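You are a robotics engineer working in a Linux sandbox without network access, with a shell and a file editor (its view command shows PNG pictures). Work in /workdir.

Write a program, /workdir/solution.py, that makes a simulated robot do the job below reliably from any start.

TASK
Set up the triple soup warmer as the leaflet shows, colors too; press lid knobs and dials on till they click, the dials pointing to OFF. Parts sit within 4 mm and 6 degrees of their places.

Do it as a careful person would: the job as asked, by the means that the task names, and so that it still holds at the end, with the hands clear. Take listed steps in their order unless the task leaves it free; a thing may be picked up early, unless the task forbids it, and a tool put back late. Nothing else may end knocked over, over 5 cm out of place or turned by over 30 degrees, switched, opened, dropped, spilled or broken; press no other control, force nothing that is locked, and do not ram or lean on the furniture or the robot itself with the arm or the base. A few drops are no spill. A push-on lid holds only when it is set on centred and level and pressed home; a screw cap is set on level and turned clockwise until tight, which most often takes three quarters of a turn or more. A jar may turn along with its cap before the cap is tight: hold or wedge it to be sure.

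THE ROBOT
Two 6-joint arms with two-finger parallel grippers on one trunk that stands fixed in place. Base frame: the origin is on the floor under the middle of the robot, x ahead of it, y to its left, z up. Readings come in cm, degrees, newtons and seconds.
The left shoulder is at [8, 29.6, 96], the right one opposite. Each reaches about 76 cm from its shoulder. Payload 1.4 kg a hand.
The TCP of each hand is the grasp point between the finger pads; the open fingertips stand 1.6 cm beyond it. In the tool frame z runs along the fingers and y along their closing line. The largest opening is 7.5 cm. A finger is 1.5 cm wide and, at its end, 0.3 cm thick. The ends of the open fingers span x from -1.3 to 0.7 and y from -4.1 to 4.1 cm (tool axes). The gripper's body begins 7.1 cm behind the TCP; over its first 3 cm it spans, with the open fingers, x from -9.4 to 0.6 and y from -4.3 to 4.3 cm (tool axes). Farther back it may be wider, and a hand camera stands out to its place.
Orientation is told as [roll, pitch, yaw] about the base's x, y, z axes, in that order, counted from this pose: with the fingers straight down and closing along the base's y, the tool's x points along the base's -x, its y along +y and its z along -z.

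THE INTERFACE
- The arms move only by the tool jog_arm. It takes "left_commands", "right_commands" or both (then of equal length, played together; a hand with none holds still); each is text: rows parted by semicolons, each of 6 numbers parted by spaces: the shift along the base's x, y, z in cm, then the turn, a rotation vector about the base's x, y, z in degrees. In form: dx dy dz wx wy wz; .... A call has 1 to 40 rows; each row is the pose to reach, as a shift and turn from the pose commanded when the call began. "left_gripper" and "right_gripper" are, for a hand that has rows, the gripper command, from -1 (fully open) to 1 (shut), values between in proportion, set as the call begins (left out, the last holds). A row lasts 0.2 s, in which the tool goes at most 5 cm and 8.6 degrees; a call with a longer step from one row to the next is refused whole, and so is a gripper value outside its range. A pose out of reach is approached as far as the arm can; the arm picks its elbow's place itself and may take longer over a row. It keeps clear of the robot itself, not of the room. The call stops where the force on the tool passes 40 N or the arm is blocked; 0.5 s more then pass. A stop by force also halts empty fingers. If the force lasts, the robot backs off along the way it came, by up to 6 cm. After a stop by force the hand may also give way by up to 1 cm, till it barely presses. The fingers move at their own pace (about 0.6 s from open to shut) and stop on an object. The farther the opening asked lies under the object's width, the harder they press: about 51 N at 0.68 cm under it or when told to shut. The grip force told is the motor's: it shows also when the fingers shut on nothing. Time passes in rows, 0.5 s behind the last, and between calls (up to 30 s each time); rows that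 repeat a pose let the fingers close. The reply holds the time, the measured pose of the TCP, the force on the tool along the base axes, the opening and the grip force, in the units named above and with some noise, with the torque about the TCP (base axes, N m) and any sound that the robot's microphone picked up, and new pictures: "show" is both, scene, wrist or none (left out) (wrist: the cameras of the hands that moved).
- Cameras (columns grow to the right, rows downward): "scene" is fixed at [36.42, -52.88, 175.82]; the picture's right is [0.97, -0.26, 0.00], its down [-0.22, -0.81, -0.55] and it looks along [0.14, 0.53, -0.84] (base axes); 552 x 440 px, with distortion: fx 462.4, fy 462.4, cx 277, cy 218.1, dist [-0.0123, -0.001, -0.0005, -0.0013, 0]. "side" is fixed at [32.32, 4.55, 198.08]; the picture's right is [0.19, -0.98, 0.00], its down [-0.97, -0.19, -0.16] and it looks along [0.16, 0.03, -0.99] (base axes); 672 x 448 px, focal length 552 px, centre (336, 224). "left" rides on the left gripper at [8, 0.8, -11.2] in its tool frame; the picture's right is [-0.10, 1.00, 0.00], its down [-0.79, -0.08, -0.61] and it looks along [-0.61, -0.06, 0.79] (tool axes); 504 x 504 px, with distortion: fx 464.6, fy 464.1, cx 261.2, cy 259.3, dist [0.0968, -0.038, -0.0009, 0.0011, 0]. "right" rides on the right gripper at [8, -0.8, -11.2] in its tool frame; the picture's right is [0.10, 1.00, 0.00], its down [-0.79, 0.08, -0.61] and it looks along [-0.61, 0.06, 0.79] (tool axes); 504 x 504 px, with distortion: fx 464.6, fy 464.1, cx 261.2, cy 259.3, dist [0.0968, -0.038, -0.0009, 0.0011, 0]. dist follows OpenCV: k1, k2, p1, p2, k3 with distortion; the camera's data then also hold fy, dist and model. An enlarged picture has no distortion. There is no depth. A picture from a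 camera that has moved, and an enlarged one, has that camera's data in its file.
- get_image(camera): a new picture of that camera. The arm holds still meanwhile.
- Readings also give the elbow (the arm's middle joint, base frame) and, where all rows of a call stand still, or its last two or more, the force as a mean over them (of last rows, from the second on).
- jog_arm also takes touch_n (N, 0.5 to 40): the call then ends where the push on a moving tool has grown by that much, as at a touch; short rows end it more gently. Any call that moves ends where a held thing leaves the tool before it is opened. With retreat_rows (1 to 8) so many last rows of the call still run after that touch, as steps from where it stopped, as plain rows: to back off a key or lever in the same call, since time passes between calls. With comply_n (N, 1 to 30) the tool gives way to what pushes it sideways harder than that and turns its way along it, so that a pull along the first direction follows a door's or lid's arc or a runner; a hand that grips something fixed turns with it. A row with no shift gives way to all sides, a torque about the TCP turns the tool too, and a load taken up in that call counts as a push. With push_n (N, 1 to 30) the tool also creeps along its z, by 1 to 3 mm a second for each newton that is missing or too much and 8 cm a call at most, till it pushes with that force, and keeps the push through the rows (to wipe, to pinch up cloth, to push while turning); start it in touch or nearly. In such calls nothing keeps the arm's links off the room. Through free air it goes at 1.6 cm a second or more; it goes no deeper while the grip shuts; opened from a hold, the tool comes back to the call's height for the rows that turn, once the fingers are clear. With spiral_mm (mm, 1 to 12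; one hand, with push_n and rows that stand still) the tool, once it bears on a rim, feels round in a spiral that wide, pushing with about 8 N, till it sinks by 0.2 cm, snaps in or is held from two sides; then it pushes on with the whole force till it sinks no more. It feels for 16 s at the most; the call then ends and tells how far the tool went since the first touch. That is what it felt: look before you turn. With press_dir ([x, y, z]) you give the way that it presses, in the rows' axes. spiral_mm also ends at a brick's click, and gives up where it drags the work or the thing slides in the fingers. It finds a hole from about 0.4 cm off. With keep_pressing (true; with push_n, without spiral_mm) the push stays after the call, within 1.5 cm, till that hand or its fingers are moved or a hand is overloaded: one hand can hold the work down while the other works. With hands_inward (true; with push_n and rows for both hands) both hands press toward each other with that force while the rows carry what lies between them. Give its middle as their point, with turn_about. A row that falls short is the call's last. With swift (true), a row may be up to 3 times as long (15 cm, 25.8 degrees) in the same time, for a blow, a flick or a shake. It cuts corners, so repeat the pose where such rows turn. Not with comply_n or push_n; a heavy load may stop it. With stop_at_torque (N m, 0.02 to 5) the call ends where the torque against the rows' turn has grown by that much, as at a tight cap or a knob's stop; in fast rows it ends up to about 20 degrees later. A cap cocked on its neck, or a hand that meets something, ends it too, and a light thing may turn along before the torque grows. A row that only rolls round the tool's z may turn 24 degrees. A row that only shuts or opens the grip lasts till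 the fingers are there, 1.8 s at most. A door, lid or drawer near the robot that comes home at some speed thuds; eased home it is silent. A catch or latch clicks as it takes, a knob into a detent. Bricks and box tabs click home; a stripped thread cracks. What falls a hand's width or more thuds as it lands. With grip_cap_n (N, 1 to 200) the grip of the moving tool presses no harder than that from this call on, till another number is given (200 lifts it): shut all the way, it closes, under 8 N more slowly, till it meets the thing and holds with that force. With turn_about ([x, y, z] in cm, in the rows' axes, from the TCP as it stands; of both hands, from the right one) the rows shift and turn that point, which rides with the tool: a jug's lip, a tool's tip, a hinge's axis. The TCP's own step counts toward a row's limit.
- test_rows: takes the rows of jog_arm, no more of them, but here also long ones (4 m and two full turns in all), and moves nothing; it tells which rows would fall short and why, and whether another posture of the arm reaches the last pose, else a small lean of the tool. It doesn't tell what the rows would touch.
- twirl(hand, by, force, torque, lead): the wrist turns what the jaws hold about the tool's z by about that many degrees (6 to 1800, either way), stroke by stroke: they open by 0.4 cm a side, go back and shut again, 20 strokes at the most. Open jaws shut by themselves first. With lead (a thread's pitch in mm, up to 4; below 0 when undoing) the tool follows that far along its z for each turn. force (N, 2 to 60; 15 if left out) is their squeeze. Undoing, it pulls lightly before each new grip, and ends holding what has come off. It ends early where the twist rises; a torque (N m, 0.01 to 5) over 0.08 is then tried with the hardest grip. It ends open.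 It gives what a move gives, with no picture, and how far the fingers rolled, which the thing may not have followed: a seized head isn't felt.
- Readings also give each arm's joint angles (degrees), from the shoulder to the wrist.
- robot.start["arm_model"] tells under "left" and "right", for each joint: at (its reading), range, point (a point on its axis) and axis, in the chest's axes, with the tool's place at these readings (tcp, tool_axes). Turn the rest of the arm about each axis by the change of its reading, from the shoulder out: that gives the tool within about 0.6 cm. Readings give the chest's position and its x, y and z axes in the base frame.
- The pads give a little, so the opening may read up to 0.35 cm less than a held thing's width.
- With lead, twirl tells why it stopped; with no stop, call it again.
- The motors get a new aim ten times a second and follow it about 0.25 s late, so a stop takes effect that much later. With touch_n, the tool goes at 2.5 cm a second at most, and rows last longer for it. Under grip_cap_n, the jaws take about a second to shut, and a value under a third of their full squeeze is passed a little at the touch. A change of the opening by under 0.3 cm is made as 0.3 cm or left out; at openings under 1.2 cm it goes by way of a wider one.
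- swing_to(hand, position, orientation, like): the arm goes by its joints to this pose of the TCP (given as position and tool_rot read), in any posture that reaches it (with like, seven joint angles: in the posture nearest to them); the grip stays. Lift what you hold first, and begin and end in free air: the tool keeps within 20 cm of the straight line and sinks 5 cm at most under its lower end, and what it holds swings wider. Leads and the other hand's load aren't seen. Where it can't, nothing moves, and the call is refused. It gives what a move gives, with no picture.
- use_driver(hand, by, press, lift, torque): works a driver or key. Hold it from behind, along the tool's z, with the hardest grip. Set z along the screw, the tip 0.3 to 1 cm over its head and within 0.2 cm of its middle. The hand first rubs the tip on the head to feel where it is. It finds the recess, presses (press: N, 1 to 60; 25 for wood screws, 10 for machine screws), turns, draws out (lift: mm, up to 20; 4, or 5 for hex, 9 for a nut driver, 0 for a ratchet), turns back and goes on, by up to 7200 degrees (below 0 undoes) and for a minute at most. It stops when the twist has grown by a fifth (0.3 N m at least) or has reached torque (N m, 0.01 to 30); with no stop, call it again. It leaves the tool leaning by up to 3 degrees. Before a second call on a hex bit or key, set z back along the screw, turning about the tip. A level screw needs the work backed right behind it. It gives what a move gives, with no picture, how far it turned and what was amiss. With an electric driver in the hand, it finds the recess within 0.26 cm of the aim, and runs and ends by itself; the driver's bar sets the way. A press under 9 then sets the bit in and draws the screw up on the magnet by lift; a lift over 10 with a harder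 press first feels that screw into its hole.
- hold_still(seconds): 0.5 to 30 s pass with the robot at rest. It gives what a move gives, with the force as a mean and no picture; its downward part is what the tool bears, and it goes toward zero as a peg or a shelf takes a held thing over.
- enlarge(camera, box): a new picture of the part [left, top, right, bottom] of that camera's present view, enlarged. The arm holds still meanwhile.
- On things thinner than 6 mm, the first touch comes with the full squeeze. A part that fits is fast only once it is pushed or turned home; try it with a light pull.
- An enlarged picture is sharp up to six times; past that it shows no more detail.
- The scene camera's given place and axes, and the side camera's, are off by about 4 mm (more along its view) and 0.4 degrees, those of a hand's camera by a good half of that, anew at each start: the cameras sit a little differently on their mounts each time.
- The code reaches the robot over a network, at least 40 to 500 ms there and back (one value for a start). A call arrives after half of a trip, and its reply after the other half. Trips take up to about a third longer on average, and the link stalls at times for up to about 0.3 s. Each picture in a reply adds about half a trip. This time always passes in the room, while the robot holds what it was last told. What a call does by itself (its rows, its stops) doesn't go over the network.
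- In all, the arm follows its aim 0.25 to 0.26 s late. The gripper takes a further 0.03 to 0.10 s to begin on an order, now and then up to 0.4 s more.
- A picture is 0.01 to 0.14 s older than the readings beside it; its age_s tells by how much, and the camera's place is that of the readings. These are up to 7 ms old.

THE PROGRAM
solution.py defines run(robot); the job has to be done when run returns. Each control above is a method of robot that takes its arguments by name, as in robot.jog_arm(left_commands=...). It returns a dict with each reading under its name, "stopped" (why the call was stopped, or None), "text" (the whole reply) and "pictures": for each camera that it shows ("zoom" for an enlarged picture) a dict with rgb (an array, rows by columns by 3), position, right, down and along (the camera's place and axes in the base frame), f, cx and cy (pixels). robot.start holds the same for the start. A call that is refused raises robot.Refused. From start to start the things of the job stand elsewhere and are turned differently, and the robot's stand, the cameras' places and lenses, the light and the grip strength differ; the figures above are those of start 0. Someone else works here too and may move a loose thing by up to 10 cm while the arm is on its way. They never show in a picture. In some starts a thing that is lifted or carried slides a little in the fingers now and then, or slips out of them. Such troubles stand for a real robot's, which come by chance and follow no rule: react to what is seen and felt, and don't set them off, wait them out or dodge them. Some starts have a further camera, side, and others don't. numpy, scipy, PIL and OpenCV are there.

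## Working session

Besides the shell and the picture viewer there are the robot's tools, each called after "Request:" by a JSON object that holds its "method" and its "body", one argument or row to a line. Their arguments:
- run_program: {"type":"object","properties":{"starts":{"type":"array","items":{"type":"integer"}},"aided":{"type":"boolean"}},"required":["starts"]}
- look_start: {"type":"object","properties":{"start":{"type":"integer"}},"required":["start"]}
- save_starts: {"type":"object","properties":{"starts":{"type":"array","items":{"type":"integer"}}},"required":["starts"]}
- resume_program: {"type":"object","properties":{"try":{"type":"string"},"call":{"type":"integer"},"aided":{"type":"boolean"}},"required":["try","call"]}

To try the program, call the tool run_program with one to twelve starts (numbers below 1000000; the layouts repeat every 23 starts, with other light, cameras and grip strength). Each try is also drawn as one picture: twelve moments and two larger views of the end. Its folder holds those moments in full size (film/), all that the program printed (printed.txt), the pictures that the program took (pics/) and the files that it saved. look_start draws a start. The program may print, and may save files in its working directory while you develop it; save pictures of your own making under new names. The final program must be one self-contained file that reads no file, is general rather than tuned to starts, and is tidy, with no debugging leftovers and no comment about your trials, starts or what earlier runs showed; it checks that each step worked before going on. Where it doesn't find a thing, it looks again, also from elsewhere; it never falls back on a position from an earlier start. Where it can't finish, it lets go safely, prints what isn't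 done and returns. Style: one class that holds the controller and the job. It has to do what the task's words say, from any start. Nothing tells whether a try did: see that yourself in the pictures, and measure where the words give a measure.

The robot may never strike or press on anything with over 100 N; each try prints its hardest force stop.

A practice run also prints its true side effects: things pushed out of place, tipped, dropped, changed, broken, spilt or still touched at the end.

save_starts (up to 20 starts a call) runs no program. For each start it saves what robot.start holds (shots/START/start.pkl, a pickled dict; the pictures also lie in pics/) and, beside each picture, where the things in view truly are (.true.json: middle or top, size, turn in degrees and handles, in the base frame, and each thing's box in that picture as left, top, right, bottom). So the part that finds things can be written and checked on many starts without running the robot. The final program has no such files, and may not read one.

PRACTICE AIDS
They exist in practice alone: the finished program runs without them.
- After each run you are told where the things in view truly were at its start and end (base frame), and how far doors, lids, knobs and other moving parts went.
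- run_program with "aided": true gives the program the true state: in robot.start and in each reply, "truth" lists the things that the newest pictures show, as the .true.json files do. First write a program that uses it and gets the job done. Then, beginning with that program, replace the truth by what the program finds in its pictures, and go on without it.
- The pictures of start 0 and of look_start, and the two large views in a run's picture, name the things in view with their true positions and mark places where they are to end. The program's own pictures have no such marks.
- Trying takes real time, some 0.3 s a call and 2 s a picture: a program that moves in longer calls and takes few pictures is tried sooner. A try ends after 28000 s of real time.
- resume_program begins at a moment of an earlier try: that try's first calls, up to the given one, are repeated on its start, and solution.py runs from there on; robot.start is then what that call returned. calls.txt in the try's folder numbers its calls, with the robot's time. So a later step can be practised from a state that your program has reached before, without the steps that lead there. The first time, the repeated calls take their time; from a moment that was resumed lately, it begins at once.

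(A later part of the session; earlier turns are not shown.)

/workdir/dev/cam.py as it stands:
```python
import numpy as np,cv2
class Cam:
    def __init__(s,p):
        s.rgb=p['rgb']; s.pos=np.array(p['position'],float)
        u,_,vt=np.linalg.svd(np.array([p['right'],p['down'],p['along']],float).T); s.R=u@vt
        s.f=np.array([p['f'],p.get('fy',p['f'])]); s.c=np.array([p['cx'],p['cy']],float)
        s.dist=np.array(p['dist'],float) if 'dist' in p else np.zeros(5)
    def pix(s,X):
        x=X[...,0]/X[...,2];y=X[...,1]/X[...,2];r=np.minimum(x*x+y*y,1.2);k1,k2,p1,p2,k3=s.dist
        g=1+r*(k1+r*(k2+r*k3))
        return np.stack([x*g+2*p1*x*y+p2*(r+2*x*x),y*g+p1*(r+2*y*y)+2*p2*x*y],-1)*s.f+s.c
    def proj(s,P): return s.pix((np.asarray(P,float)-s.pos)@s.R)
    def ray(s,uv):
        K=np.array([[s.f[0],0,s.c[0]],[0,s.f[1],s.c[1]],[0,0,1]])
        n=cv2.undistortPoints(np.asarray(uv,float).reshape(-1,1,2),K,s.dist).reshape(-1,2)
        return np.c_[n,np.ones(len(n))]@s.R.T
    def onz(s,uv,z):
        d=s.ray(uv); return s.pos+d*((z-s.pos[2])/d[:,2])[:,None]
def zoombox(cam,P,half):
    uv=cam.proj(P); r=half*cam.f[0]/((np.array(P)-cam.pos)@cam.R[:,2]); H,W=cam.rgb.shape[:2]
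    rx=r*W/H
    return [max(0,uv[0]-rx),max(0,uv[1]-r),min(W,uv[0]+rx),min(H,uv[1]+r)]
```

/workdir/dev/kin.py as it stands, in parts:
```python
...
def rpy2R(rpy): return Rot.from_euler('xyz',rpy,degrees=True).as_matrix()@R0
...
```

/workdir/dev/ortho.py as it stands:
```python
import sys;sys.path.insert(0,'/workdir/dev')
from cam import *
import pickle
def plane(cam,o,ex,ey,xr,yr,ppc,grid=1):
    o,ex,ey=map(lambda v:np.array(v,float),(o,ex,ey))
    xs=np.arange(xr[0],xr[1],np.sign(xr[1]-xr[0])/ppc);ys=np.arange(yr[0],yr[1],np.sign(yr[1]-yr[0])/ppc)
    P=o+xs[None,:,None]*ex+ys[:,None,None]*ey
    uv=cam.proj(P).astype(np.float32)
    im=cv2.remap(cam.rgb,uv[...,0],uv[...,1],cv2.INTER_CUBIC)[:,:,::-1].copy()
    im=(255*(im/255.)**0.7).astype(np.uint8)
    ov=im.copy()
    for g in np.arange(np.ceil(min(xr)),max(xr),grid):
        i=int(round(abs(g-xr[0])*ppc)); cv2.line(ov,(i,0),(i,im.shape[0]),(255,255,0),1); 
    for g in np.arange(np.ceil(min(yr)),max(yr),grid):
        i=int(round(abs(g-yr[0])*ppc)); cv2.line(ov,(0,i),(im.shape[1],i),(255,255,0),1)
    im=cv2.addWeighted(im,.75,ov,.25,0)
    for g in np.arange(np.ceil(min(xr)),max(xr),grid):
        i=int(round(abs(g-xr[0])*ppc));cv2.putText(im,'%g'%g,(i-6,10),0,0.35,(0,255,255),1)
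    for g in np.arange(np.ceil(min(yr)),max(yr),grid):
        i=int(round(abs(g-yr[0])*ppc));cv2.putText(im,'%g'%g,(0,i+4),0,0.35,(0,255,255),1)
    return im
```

View /workdir/v/s.png

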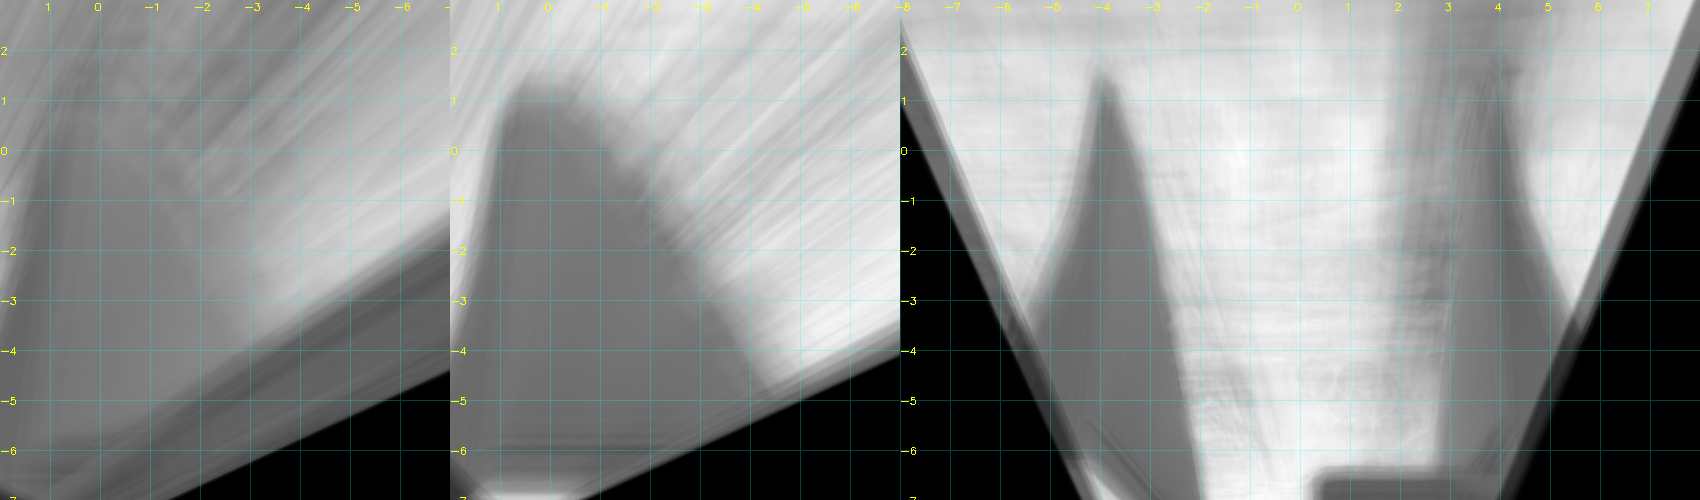

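```bash
cd /workdir; mkdir -p src; cat > src/a_geometry.py <<'E'
"""Set up the triple soup warmer with two soft arms.

Every thing, camera and hand is a frame in one Kalman filter. Pictures correct the
frames by matching edge models, so the hands' pose errors are learnt on the way.
Each part is then looked at, gripped, measured in the hand, aligned over its seat,
set down or pressed home, and checked. Units are cm, degrees and newtons.
"""
from types import SimpleNamespace as Record

import cv2
import numpy as np
from scipy.spatial import ConvexHull
from scipy.spatial.transform import Rotation

# ---------------------------------------------------------------- rigid motions

DOWN = np.diag([-1.0, 1.0, -1.0])
UP = np.array([0.0, 0.0, 1.0])


def turn(vector):
    return Rotation.from_rotvec(vector, degrees=True).as_matrix()


def turn_vector(matrix):
    return Rotation.from_matrix(matrix).as_rotvec(degrees=True)


def rigid(rotation=np.eye(3), position=(0, 0, 0)):
    pose = np.eye(4)
    pose[:3, :3], pose[:3, 3] = rotation, position
    return pose


def at(x=0.0, y=0.0, z=0.0, yaw=0.0):
    return rigid(turn([0, 0, yaw]), (x, y, z))


def inverse(pose):
    return rigid(pose[:3, :3].T, -pose[:3, :3].T @ pose[:3, 3])


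def carry(pose, points):
    return np.asarray(points, float) @ pose[:3, :3].T + pose[:3, 3]


def screw(twist, pivot=np.zeros(3)):
    """The motion that turns about the pivot by twist[3:] and shifts it by twist[:3]."""
    rotation = turn(twist[3:])
    return rigid(rotation, pivot + twist[:3] - rotation @ pivot)


def between(start, end):
    """The twist about the start's origin that leads from one pose to the other."""
    return np.r_[end[:3, 3] - start[:3, 3], turn_vector(end[:3, :3] @ start[:3, :3].T)]


def lever(arm):
    """Maps a twist about some point to the same twist about that point plus arm."""
    matrix = np.eye(6)
    matrix[:3, 3:] = np.radians(np.cross(np.eye(3), arm)).T
    return matrix


def in_world(pose):
    """Maps a twist in a frame's own axes to one in world axes about the world's origin."""
    return lever(-pose[:3, 3]) @ np.kron(np.eye(2), pose[:3, :3])


def heading(pose):
    return np.degrees(np.arctan2(pose[1, 0] - pose[0, 1], pose[0, 0] + pose[1, 1]))


def lean(pose):
    return np.degrees(np.arccos(np.clip(pose[2, 2], -1, 1)))


def wrap(angle, period=360):
    return (angle + period / 2) % period - period / 2


def unit(vectors):
    return vectors / (np.linalg.norm(vectors, axis=-1, keepdims=True) + 1e-12)


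def pointing(azimuth, tilt):
    """Tool axes with level jaws and the fingers tilted from straight down toward azimuth."""
    return turn([0, 0, azimuth]) @ turn([0, -tilt, 0]) @ DOWN


# ---------------------------------------------------------------- edge and solid models

SAMPLE_STEP = 0.08


def edge(centres, tangents, radius=0.0, slope=0.0):
    """Edge samples: sharp ones, or with a radius the two outlines of a round surface."""
    count = len(centres)
    rank = (np.arange(count) * 0.618034 + 0.3) % 1
    sides = (1, -1) if np.any(radius) else (1,)
    return np.vstack([np.c_[centres, unit(np.broadcast_to(tangents, (count, 3))),
                            np.broadcast_to(radius, count), np.full(count, slope),
                            np.full(count, side), rank] for side in sides])


def spread_along(length):
    count = max(2, int(length / SAMPLE_STEP))
    return (np.arange(count) + 1.0) / (count + 1)


def line(*corners, radius=0.0):
    corners = np.array(corners, float)
    return np.vstack([edge(a + np.outer(spread_along(np.linalg.norm(b - a)), b - a), b - a, radius)
                      for a, b in zip(corners, corners[1:])])


def ring(radius, z, x=0.0, y=0.0):
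    angle = 2 * np.pi * spread_along(2 * np.pi * radius)
    cos, sin = np.cos(angle), np.sin(angle)
    return edge(np.c_[x + radius * cos, y + radius * sin, z + 0 * cos], np.c_[-sin, cos, 0 * cos])


def flank(low, high, x=0.0, y=0.0):
    """The outlines of an upright cone between two (radius, z) rings."""
    (r0, z0), (r1, z1) = low, high
    length = np.hypot(r1 - r0, z1 - z0)
    share, slope = spread_along(length), (r0 - r1) / length
    radius = (r0 + share * (r1 - r0)) * length / (z1 - z0)
    z = z0 + share * (z1 - z0) - slope * radius
    return edge(np.c_[x + 0 * z, y + 0 * z, z], UP, radius, slope)


def rim(half_x, half_y, z, x=0.0, y=0.0):
    signs = ((-1, -1), (1, -1), (1, 1), (-1, 1), (-1, -1))
    return line(*[(x + i * half_x, y + j * half_y, z) for i, j in signs])


def posts(half_x, half_y, z0, z1, x=0.0, y=0.0):
    return np.vstack([line((x + i * half_x, y + j * half_y, z0), (x + i * half_x, y + j * half_y, z1))
                      for i in (-1, 1) for j in (-1, 1)])


def block(half_x, half_y, z0, z1, x=0.0, y=0.0):
    return np.array([(x + i * half_x, y + j * half_y, z) for i in (-1, 1) for j in (-1, 1) for z in (z0, z1)])


def drum(*profile, x=0.0, y=0.0, sides=16):
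    angle = np.arange(sides) * 2 * np.pi / sides
    return np.vstack([np.c_[x + r * np.cos(angle), y + r * np.sin(angle), z + 0 * angle] for r, z in profile])


def beam(start, end, radius):
    corners = np.vstack([np.eye(3), -np.eye(3), unit(block(1, 1, -1, 1))]) * radius
    return np.vstack([start + corners, end + corners])


def solid(corners):
    """A convex solid as its planes, with a ball round it."""
    planes = np.unique(ConvexHull(corners).equations.round(5), axis=0)
    centre = corners.mean(0)
    return Record(planes=planes, centre=centre, size=np.linalg.norm(corners - centre, axis=1).max())


def skin(corners, step):
    """Points on the surface of a convex solid, about one step apart."""
    points = []
    for triangle in corners[ConvexHull(corners).simplices]:
        n = int(np.linalg.norm(triangle - np.roll(triangle, 1, 0), axis=1).max() / step) + 1
        points += [np.dot((i, j, n - i - j), triangle) / n for i in range(n + 1) for j in range(n + 1 - i)]
    points = np.vstack([corners, points])
    return points[np.unique(np.round(points / step), axis=0, return_index=True)[1]]


def shape(edges, bodies):
    return Record(edges=np.vstack(edges), bodies=bodies, solids=[solid(body) for body in bodies])


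def placed(solids, pose):
    back = inverse(pose)
    return [Record(planes=s.planes @ back, centre=carry(pose, s.centre), size=s.size) for s in solids]


def distance_to(solids, points, enough=3.0):
    """The least distance from the points to the solids; below zero inside one."""
    least = enough
    for s in solids:
        near = points[((points - s.centre) ** 2).sum(1) < (s.size + max(least, 0)) ** 2]
        if len(near):
            least = min(least, (near @ s.planes[:, :3].T + s.planes[:, 3]).max(1).min())
    return least


def hidden(solids, points, eye):
    """Which points lie behind a solid as seen from the eye."""
    rays = eye - points
    directions = unit(rays)
    covered = np.zeros(len(points), bool)
    for s in solids:
        offset = s.centre - eye
        near = np.flatnonzero(~covered & (offset @ offset - (directions @ offset) ** 2 < s.size ** 2))
        if len(near):
            height = points[near] @ s.planes[:, :3].T + s.planes[:, 3] + 0.03
            rate = rays[near] @ s.planes[:, :3].T
            cross = -height / np.where(np.abs(rate) < 1e-9, 1e-9, rate)
            enter = np.where(rate <= -1e-9, cross, 0).max(1)
            leave = np.where(rate > -1e-9, cross, 1).min(1)
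            covered[near] = np.maximum(enter, 0) < np.minimum(leave, 1)
    return covered


def outline(edges, eye):
    """Where edge samples appear from the eye: points, their outward normals, and which exist."""
    centre, axis, radius, slope, side = edges[:, :3], edges[:, 3:6], edges[:, 6], edges[:, 7], edges[:, 8]
    distance = np.linalg.norm(eye - centre, axis=1)
    sight = (eye - centre) / distance[:, None]
    across = unit(np.cross(axis, sight))
    toward = np.cross(across, axis)
    facing = (toward * sight).sum(1)
    a = (radius / distance - slope * (axis * sight).sum(1)) / np.maximum(facing, 1e-6)
    b = 1 - slope ** 2 - a ** 2
    normal = slope[:, None] * axis + a[:, None] * toward + (side * np.sqrt(np.abs(b)))[:, None] * across
    return centre + radius[:, None] * normal, normal, np.where(b > 0.05, facing, 0)

E
cat > src/b_kit.py <<'E'

# ---------------------------------------------------------------- the kit, as measured

TABLE, TRAY, LEDGE, DECK = 74.0, 0.8, 3.6, 7.2
BAYS = (13.5, 0.0, -13.5)
SLOT, PIN, SOCKET, CUP_RING = (-9.5, 3.4), (-9.4, -3.4), (7.16, 0.0), (9.04, -6.75)


def warmer_shape():
    edges = [rim(6.5, 21.5, DECK), posts(6.5, 21.5, LEDGE, DECK),
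             line((-6.6, -21.45, 3.55), (-12.25, -21.45, 3.55), (-12.25, 21.45, 3.55), (-6.6, 21.45, 3.55)),
             ring(2.55, 5.32, *CUP_RING), ring(2.28, 5.32, *CUP_RING), ring(2.55, 2.03, *CUP_RING),
             flank((2.55, 2.03), (2.55, 5.32), *CUP_RING)]
    bodies = [block(6.5, 21.5, 0, DECK), block(2.9, 21.5, 0, LEDGE, -9.4),
              drum((2.55, 2.03), (2.55, 5.32), x=CUP_RING[0], y=CUP_RING[1])]
    for y in BAYS:
        slot, pin, socket = ((px, py + y) for px, py in (SLOT, PIN, SOCKET))
        edges += [ring(5.215, DECK, 0, y), rim(0.68, 2.68, 4.75, *slot), posts(0.68, 2.68, LEDGE, 4.75, *slot),
                  flank((0.3, LEDGE), (0.3, 4.68), *pin),
                  rim(0.64, 1.57, 7.12, *socket), posts(0.64, 1.57, 4.5, 7.12, *socket)]
        bodies += [block(0.68, 2.68, LEDGE, 4.75, *slot), block(0.2, 0.2, LEDGE, 4.8, *pin),
                   block(0.64, 1.57, 4.5, 7.12, *socket)]
    return shape(edges, bodies)


def tray_shape(half_x, half_y, holders=()):
    edges, bodies = [rim(half_x - 0.04, half_y - 0.04, TRAY - 0.04)], [block(half_x, half_y, 0, TRAY)]
    for y, hx, hy, height in holders:
        edges += [rim(hx, hy, TRAY + height, 0, y), posts(hx, hy, TRAY, TRAY + height, 0, y)]
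        bodies.append(block(hx, hy, TRAY, TRAY + height, 0, y))
    return shape(edges, bodies)


def dial_shape():
    return shape([ring(1.41, 1.78), ring(1.48, 0.02), flank((1.49, 0.05), (1.43, 1.7))],
                 [drum((1.48, 0), (1.41, 1.8))])


def knob_shape():
    return shape([ring(1.4, 2.12), ring(0.88, 0), flank((0.88, 0), (0.93, 0.5)),
                  flank((0.93, 0.5), (1.37, 1.27)), flank((1.37, 1.27), (1.4, 2.12))],
                 [drum((0.88, 0), (0.93, 0.5)), drum((0.93, 0.5), (1.37, 1.27), (1.4, 2.12), (0.6, 2.36))])


def marker_shape():
    return shape([rim(0.29, 2.29, 3.79), rim(0.29, 2.29, 0.01), posts(0.29, 2.29, 0, 3.8)],
                 [block(0.3, 2.3, 0, 3.8)])


def rest_shape():
    bend = np.linspace(0, np.pi / 2, 6)
    half = [(2.07, 3.3)] + [(0.87 + 1.2 * np.cos(a), 6.85 + 1.2 * np.sin(a)) for a in bend]
    loop = half + [(-y, z) for y, z in half[::-1]]
    edges = [line(*[(x, y, z) for y, z in loop], radius=0.16) for x in (-0.6, 0.6)]
    edges += [rim(0.86, 2.37, 3.17), rim(0.86, 2.37, 2.43), posts(0.86, 2.37, 2.5, 3.1),
              rim(0.25, 1.2, 0), posts(0.25, 1.2, 0, 2.4)]
    rest = shape(edges, [block(0.9, 2.4, 2.4, 3.2), block(0.25, 1.2, 0, 2.4)])
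    rest.bodies = rest.bodies + [block(0.76, 2.23, 3.2, 8.2)]
    return rest


def cup_shape():
    return shape([ring(2.03, 8), ring(1.87, 8), ring(2.02, 0), flank((2.03, 0), (2.03, 8))],
                 [drum((2.03, 0), (2.03, 8))])


def crock_shape():
    return shape([ring(5.6, 7.2), ring(4.67, 7.2), ring(5.66, 6.36), ring(4.63, 0.1), flank((4.72, 0.5), (5.02, 6.34))],
                 [drum((4.63, 0), (5.0, 6.35), sides=24), drum((5.66, 6.36), (5.6, 7.2), sides=24)])


def lid_shape():
    lid = shape([ring(5.2, 0.98), ring(5.2, 0.67), ring(4.09, 1.08), ring(0.89, 2.82), ring(0.89, 1.83),
                 flank((0.89, 1.83), (0.89, 2.82)), flank((0.35, 2.82), (0.35, 3.85))],
                [drum((5.2, 0.67), (5.2, 0.98), sides=24), drum((0.89, 1.83), (0.89, 2.82)),
                 block(0.25, 0.25, 2.82, 4)])
    lid.bodies = lid.bodies + [drum((4.4, 0), (4.1, 1.1), (1, 1.8))]
    return lid


def finger_shape(side):
    """One finger, with its pad in the plane y = 0 and its back toward side."""
    back = [(0.6, side * y, z) for y, z in ((0.17, 1.35), (0.38, 0), (0.64, -1), (1.08, -2), (1.8, -3.5))]
    front = [(x, 0, z) for x, z in ((-0.4, 1.45), (-1.3, 0), (-2.65, -2), (-4.0, -4))]
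    sections = [[(0.6, 0, z), (0.6, side * thick, z), (far, 0, z), (far, side * thin, z)]
                for z, far, thick, thin in ((1.55, -0.35, 0.15, 0.15), (-1, -2.0, 0.65, 0.4), (-5.6, -5.2, 2.8, 1.0))]
    return shape([line(*back), line(*front), line((0.55, 0, 1.55), (-0.3, 0, 1.55))],
                 [np.vstack(sections[:2]), np.vstack(sections[1:]), block(5, 1.4, -7.1, -5.6, -4.4, side * 1.4)])


HAND_BODIES = [block(5, 4.3, -10.1, -6.2, -4.4), drum((3, -20), (3, -10), x=-4.4, sides=8)]
SHAPES = dict(warmer=warmer_shape(), tray=tray_shape(14, 13.5),
              rack=tray_shape(3.5, 21, [(y, 0.55, 2.63, 0.9) for y in (-3.5, -10.5, -17.5)]
                              + [(y, 0.5, 1.52, 2.2) for y in (3.5, 10.5, 17.5)]),
              dial=dial_shape(), knob=knob_shape(), marker=marker_shape(), rest=rest_shape(),
              cup=cup_shape(), crock=crock_shape(), lid=lid_shape())

# The boards that the parts come on: their shape, and each part's kind and place on it.
BOARDS = {
    "warmer": ("warmer", []),
    "crock tray": ("tray", [("crock", 7.2, -6.8), ("crock", -7.2, 6.8), ("crock", 7.2, 6.8), ("cup", -7.2, -6.8)]),
    "lid tray": ("tray", [("lid", -7.2, -6.8), ("lid", 7.2, 6.8), ("lid", 7.2, -6.8)]
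                 + [(kind, x, 11 - 4.8 * i) for kind, x in (("dial", -10.5), ("knob", -4.5)) for i in range(3)]),
    "rack": ("rack", [("rest", 0, y) for y in (17.5, 10.5, 3.5)] + [("marker", 0, y) for y in (-3.5, -10.5, -17.5)]),
}

E
python3 - <<'E'
import sys;sys.path.insert(0,'/workdir/dev')
from ortho import *;from arm2 import *
np.set_printoptions(precision=3,suppress=True,linewidth=200)
L=pickle.load(open('runs/007_start1/log.pkl','rb'));M=[]
for l in L:
    if l['cam']=='left':
        c=Cam(l['pic']);R=rpy2R(l['r']['left_tool_rot']);M.append((c.pos-l['r']['left_position'])@R)
print(np.mean(M,0),np.std(M,0))
E
```

```text
[  7.965   0.784 -11.157] [0.019 0.033 0.019]
```

```bash
cd /workdir && ls -la . dev src runs && cat src/a_geometry.py
```

```text
.:
total 44
drwxr-xr-x  9 agent agent 4096 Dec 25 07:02 .
drwxr-xr-x 22 root  root  4096 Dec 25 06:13 ..
drwxr-xr-x  3 agent agent 4096 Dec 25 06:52 dev
drwxr-xr-x  2 agent agent 4096 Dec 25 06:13 pics
drwxr-xr-x 10 agent agent 4096 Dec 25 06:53 runs
drwxr-xr-x 25 agent agent 4096 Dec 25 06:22 shots
-rw-r--r--  1 agent agent 2451 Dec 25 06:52 solution.py
drwxr-xr-x  2 agent agent 4096 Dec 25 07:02 src
drwxr-xr-x  3 agent agent 4096 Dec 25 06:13 start0
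drwxr-xr-x  2 agent agent 4096 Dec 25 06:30 v

dev:
total 96
drwxr-xr-x 3 agent agent 4096 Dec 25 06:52 .
drwxr-xr-x 9 agent agent 4096 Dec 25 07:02 ..
drwxr-xr-x 2 agent agent 4096 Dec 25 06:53 __pycache__
-rw-r--r-- 1 agent agent 2208 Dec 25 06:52 arm2.py
-rw-r--r-- 1 agent agent 1187 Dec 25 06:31 cam.py
-rw-r--r-- 1 agent agent 1671 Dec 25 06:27 ctl.py
-rw-r--r-- 1 agent agent  798 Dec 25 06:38 err1.py
-rw-r--r-- 1 agent agent 9857 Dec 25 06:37 fit.py
-rw-r--r-- 1 agent agent 5688 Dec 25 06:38 gb.pkl
-rw-r--r-- 1 agent agent 2255 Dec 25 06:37 geo_base.py
-rw-r--r-- 1 agent agent 5562 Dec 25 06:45 geo_parts.py
-rw-r--r-- 1 agent agent 9272 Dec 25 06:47 gp.pkl
-rw-r--r-- 1 agent agent 1749 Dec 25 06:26 kin.py
-rw-r--r-- 1 agent agent  896 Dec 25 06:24 mont.py
-rw-r--r-- 1 agent agent 1140 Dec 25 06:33 ortho.py
-rw-r--r-- 1 agent agent  987 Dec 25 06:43 plot.py
-rw-r--r-- 1 agent agent 1020 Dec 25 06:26 reach.py
-rw-r--r-- 1 agent agent 1066 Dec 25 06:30 sheet.py

runs:
total 40
drwxr-xr-x 10 agent agent 4096 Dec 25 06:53 .
drwxr-xr-x  9 agent agent 4096 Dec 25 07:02 ..
drwxr-xr-x  4 agent agent 4096 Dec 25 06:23 003_start0
drwxr-xr-x  4 agent agent 4096 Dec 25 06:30 004_start0
drwxr-xr-x  4 agent agent 4096 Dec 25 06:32 005_start0
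drwxr-xr-x  4 agent agent 4096 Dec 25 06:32 005_start14
drwxr-xr-x  4 agent agent 4096 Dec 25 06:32 005_start15
drwxr-xr-x  4 agent agent 4096 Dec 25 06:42 006_start1
drwxr-xr-x  4 agent agent 4096 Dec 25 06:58 007_start1
drwxr-xr-x  4 agent agent 4096 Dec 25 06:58 007_start14

src:
total 24
drwxr-xr-x 2 agent agent 4096 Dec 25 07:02 .
drwxr-xr-x 9 agent agent 4096 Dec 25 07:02 ..
-rw-r--r-- 1 agent agent 8190 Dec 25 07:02 a_geometry.py
-rw-r--r-- 1 agent agent 5484 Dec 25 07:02 b_kit.py
"""Set up the triple soup warmer with two soft arms.

Every thing, camera and hand is a frame in one Kalman filter. Pictures correct the
frames by matching edge models, so the hands' pose errors are learnt on the way.
Each part is then looked at, gripped, measured in the hand, aligned over its seat,
set down or pressed home, and checked. Units are cm, degrees and newtons.
"""
from types import SimpleNamespace as Record

import cv2
import numpy as np
from scipy.spatial import ConvexHull
from scipy.spatial.transform import Rotation

# ---------------------------------------------------------------- rigid motions

DOWN = np.diag([-1.0, 1.0, -1.0])
UP = np.array([0.0, 0.0, 1.0])


def turn(vector):
    return Rotation.from_rotvec(vector, degrees=True).as_matrix()


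def turn_vector(matrix):
    return Rotation.from_matrix(matrix).as_rotvec(degrees=True)


def rigid(rotation=np.eye(3), position=(0, 0, 0)):
    pose = np.eye(4)
    pose[:3, :3], pose[:3, 3] = rotation, position
    return pose


def at(x=0.0, y=0.0, z=0.0, yaw=0.0):
    return rigid(turn([0, 0, yaw]), (x, y, z))


def inverse(pose):
    return rigid(pose[:3, :3].T, -pose[:3, :3].T @ pose[:3, 3])


def carry(pose, points):
    return np.asarray(points, float) @ pose[:3, :3].T + pose[:3, 3]


def screw(twist, pivot=np.zeros(3)):
    """The motion that turns about the pivot by twist[3:] and shifts it by twist[:3]."""
    rotation = turn(twist[3:])
    return rigid(rotation, pivot + twist[:3] - rotation @ pivot)


def between(start, end):
    """The twist about the start's origin that leads from one pose to the other."""
    return np.r_[end[:3, 3] - start[:3, 3], turn_vector(end[:3, :3] @ start[:3, :3].T)]


def lever(arm):
    """Maps a twist about some point to the same twist about that point plus arm."""
    matrix = np.eye(6)
    matrix[:3, 3:] = np.radians(np.cross(np.eye(3), arm)).T
    return matrix


def in_world(pose):
    """Maps a twist in a frame's own axes to one in world axes about the world's origin."""
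    return lever(-pose[:3, 3]) @ np.kron(np.eye(2), pose[:3, :3])


def heading(pose):
    return np.degrees(np.arctan2(pose[1, 0] - pose[0, 1], pose[0, 0] + pose[1, 1]))


def lean(pose):
    return np.degrees(np.arccos(np.clip(pose[2, 2], -1, 1)))


def wrap(angle, period=360):
    return (angle + period / 2) % period - period / 2


def unit(vectors):
    return vectors / (np.linalg.norm(vectors, axis=-1, keepdims=True) + 1e-12)


def pointing(azimuth, tilt):
    """Tool axes with level jaws and the fingers tilted from straight down toward azimuth."""
    return turn([0, 0, azimuth]) @ turn([0, -tilt, 0]) @ DOWN


# ---------------------------------------------------------------- edge and solid models

SAMPLE_STEP = 0.08


def edge(centres, tangents, radius=0.0, slope=0.0):
    """Edge samples: sharp ones, or with a radius the two outlines of a round surface."""
    count = len(centres)
    rank = (np.arange(count) * 0.618034 + 0.3) % 1
    sides = (1, -1) if np.any(radius) else (1,)
    return np.vstack([np.c_[centres, unit(np.broadcast_to(tangents, (count, 3))),
                            np.broadcast_to(radius, count), np.full(count, slope),
                            np.full(count, side), rank] for side in sides])


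def spread_along(length):
    count = max(2, int(length / SAMPLE_STEP))
    return (np.arange(count) + 1.0) / (count + 1)


def line(*corners, radius=0.0):
    corners = np.array(corners, float)
    return np.vstack([edge(a + np.outer(spread_along(np.linalg.norm(b - a)), b - a), b - a, radius)
                      for a, b in zip(corners, corners[1:])])


def ring(radius, z, x=0.0, y=0.0):
    angle = 2 * np.pi * spread_along(2 * np.pi * radius)
    cos, sin = np.cos(angle), np.sin(angle)
    return edge(np.c_[x + radius * cos, y + radius * sin, z + 0 * cos], np.c_[-sin, cos, 0 * cos])


def flank(low, high, x=0.0, y=0.0):
    """The outlines of an upright cone between two (radius, z) rings."""
    (r0, z0), (r1, z1) = low, high
    length = np.hypot(r1 - r0, z1 - z0)
    share, slope = spread_along(length), (r0 - r1) / length
    radius = (r0 + share * (r1 - r0)) * length / (z1 - z0)
    z = z0 + share * (z1 - z0) - slope * radius
    return edge(np.c_[x + 0 * z, y + 0 * z, z], UP, radius, slope)


def rim(half_x, half_y, z, x=0.0, y=0.0):
    signs = ((-1, -1), (1, -1), (1, 1), (-1, 1), (-1, -1))
    return line(*[(x + i * half_x, y + j * half_y, z) for i, j in signs])


def posts(half_x, half_y, z0, z1, x=0.0, y=0.0):
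    return np.vstack([line((x + i * half_x, y + j * half_y, z0), (x + i * half_x, y + j * half_y, z1))
                      for i in (-1, 1) for j in (-1, 1)])


def block(half_x, half_y, z0, z1, x=0.0, y=0.0):
    return np.array([(x + i * half_x, y + j * half_y, z) for i in (-1, 1) for j in (-1, 1) for z in (z0, z1)])


def drum(*profile, x=0.0, y=0.0, sides=16):
    angle = np.arange(sides) * 2 * np.pi / sides
    return np.vstack([np.c_[x + r * np.cos(angle), y + r * np.sin(angle), z + 0 * angle] for r, z in profile])


def beam(start, end, radius):
    corners = np.vstack([np.eye(3), -np.eye(3), unit(block(1, 1, -1, 1))]) * radius
    return np.vstack([start + corners, end + corners])


def solid(corners):
    """A convex solid as its planes, with a ball round it."""
    planes = np.unique(ConvexHull(corners).equations.round(5), axis=0)
    centre = corners.mean(0)
    return Record(planes=planes, centre=centre, size=np.linalg.norm(corners - centre, axis=1).max())


def skin(corners, step):
    """Points on the surface of a convex solid, about one step apart."""
    points = []
    for triangle in corners[ConvexHull(corners).simplices]:
        n = int(np.linalg.norm(triangle - np.roll(triangle, 1, 0), axis=1).max() / step) + 1
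        points += [np.dot((i, j, n - i - j), triangle) / n for i in range(n + 1) for j in range(n + 1 - i)]
    points = np.vstack([corners, points])
    return points[np.unique(np.round(points / step), axis=0, return_index=True)[1]]


def shape(edges, bodies):
    return Record(edges=np.vstack(edges), bodies=bodies, solids=[solid(body) for body in bodies])


def placed(solids, pose):
    back = inverse(pose)
    return [Record(planes=s.planes @ back, centre=carry(pose, s.centre), size=s.size) for s in solids]


def distance_to(solids, points, enough=3.0):
    """The least distance from the points to the solids; below zero inside one."""
    least = enough
    for s in solids:
        near = points[((points - s.centre) ** 2).sum(1) < (s.size + max(least, 0)) ** 2]
        if len(near):
            least = min(least, (near @ s.planes[:, :3].T + s.planes[:, 3]).max(1).min())
    return least


def hidden(solids, points, eye):
    """Which points lie behind a solid as seen from the eye."""
    rays = eye - points
    directions = unit(rays)
    covered = np.zeros(len(points), bool)
    for s in solids:
        offset = s.centre - eye
        near = np.flatnonzero(~covered & (offset @ offset - (directions @ offset) ** 2 < s.size ** 2))
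        if len(near):
            height = points[near] @ s.planes[:, :3].T + s.planes[:, 3] + 0.03
            rate = rays[near] @ s.planes[:, :3].T
            cross = -height / np.where(np.abs(rate) < 1e-9, 1e-9, rate)
            enter = np.where(rate <= -1e-9, cross, 0).max(1)
            leave = np.where(rate > -1e-9, cross, 1).min(1)
            covered[near] = np.maximum(enter, 0) < np.minimum(leave, 1)
    return covered


def outline(edges, eye):
    """Where edge samples appear from the eye: points, their outward normals, and which exist."""
    centre, axis, radius, slope, side = edges[:, :3], edges[:, 3:6], edges[:, 6], edges[:, 7], edges[:, 8]
    distance = np.linalg.norm(eye - centre, axis=1)
    sight = (eye - centre) / distance[:, None]
    across = unit(np.cross(axis, sight))
    toward = np.cross(across, axis)
    facing = (toward * sight).sum(1)
    a = (radius / distance - slope * (axis * sight).sum(1)) / np.maximum(facing, 1e-6)
    b = 1 - slope ** 2 - a ** 2
    normal = slope[:, None] * axis + a[:, None] * toward + (side * np.sqrt(np.abs(b)))[:, None] * across
    return centre + radius[:, None] * normal, normal, np.where(b > 0.05, facing, 0)
```

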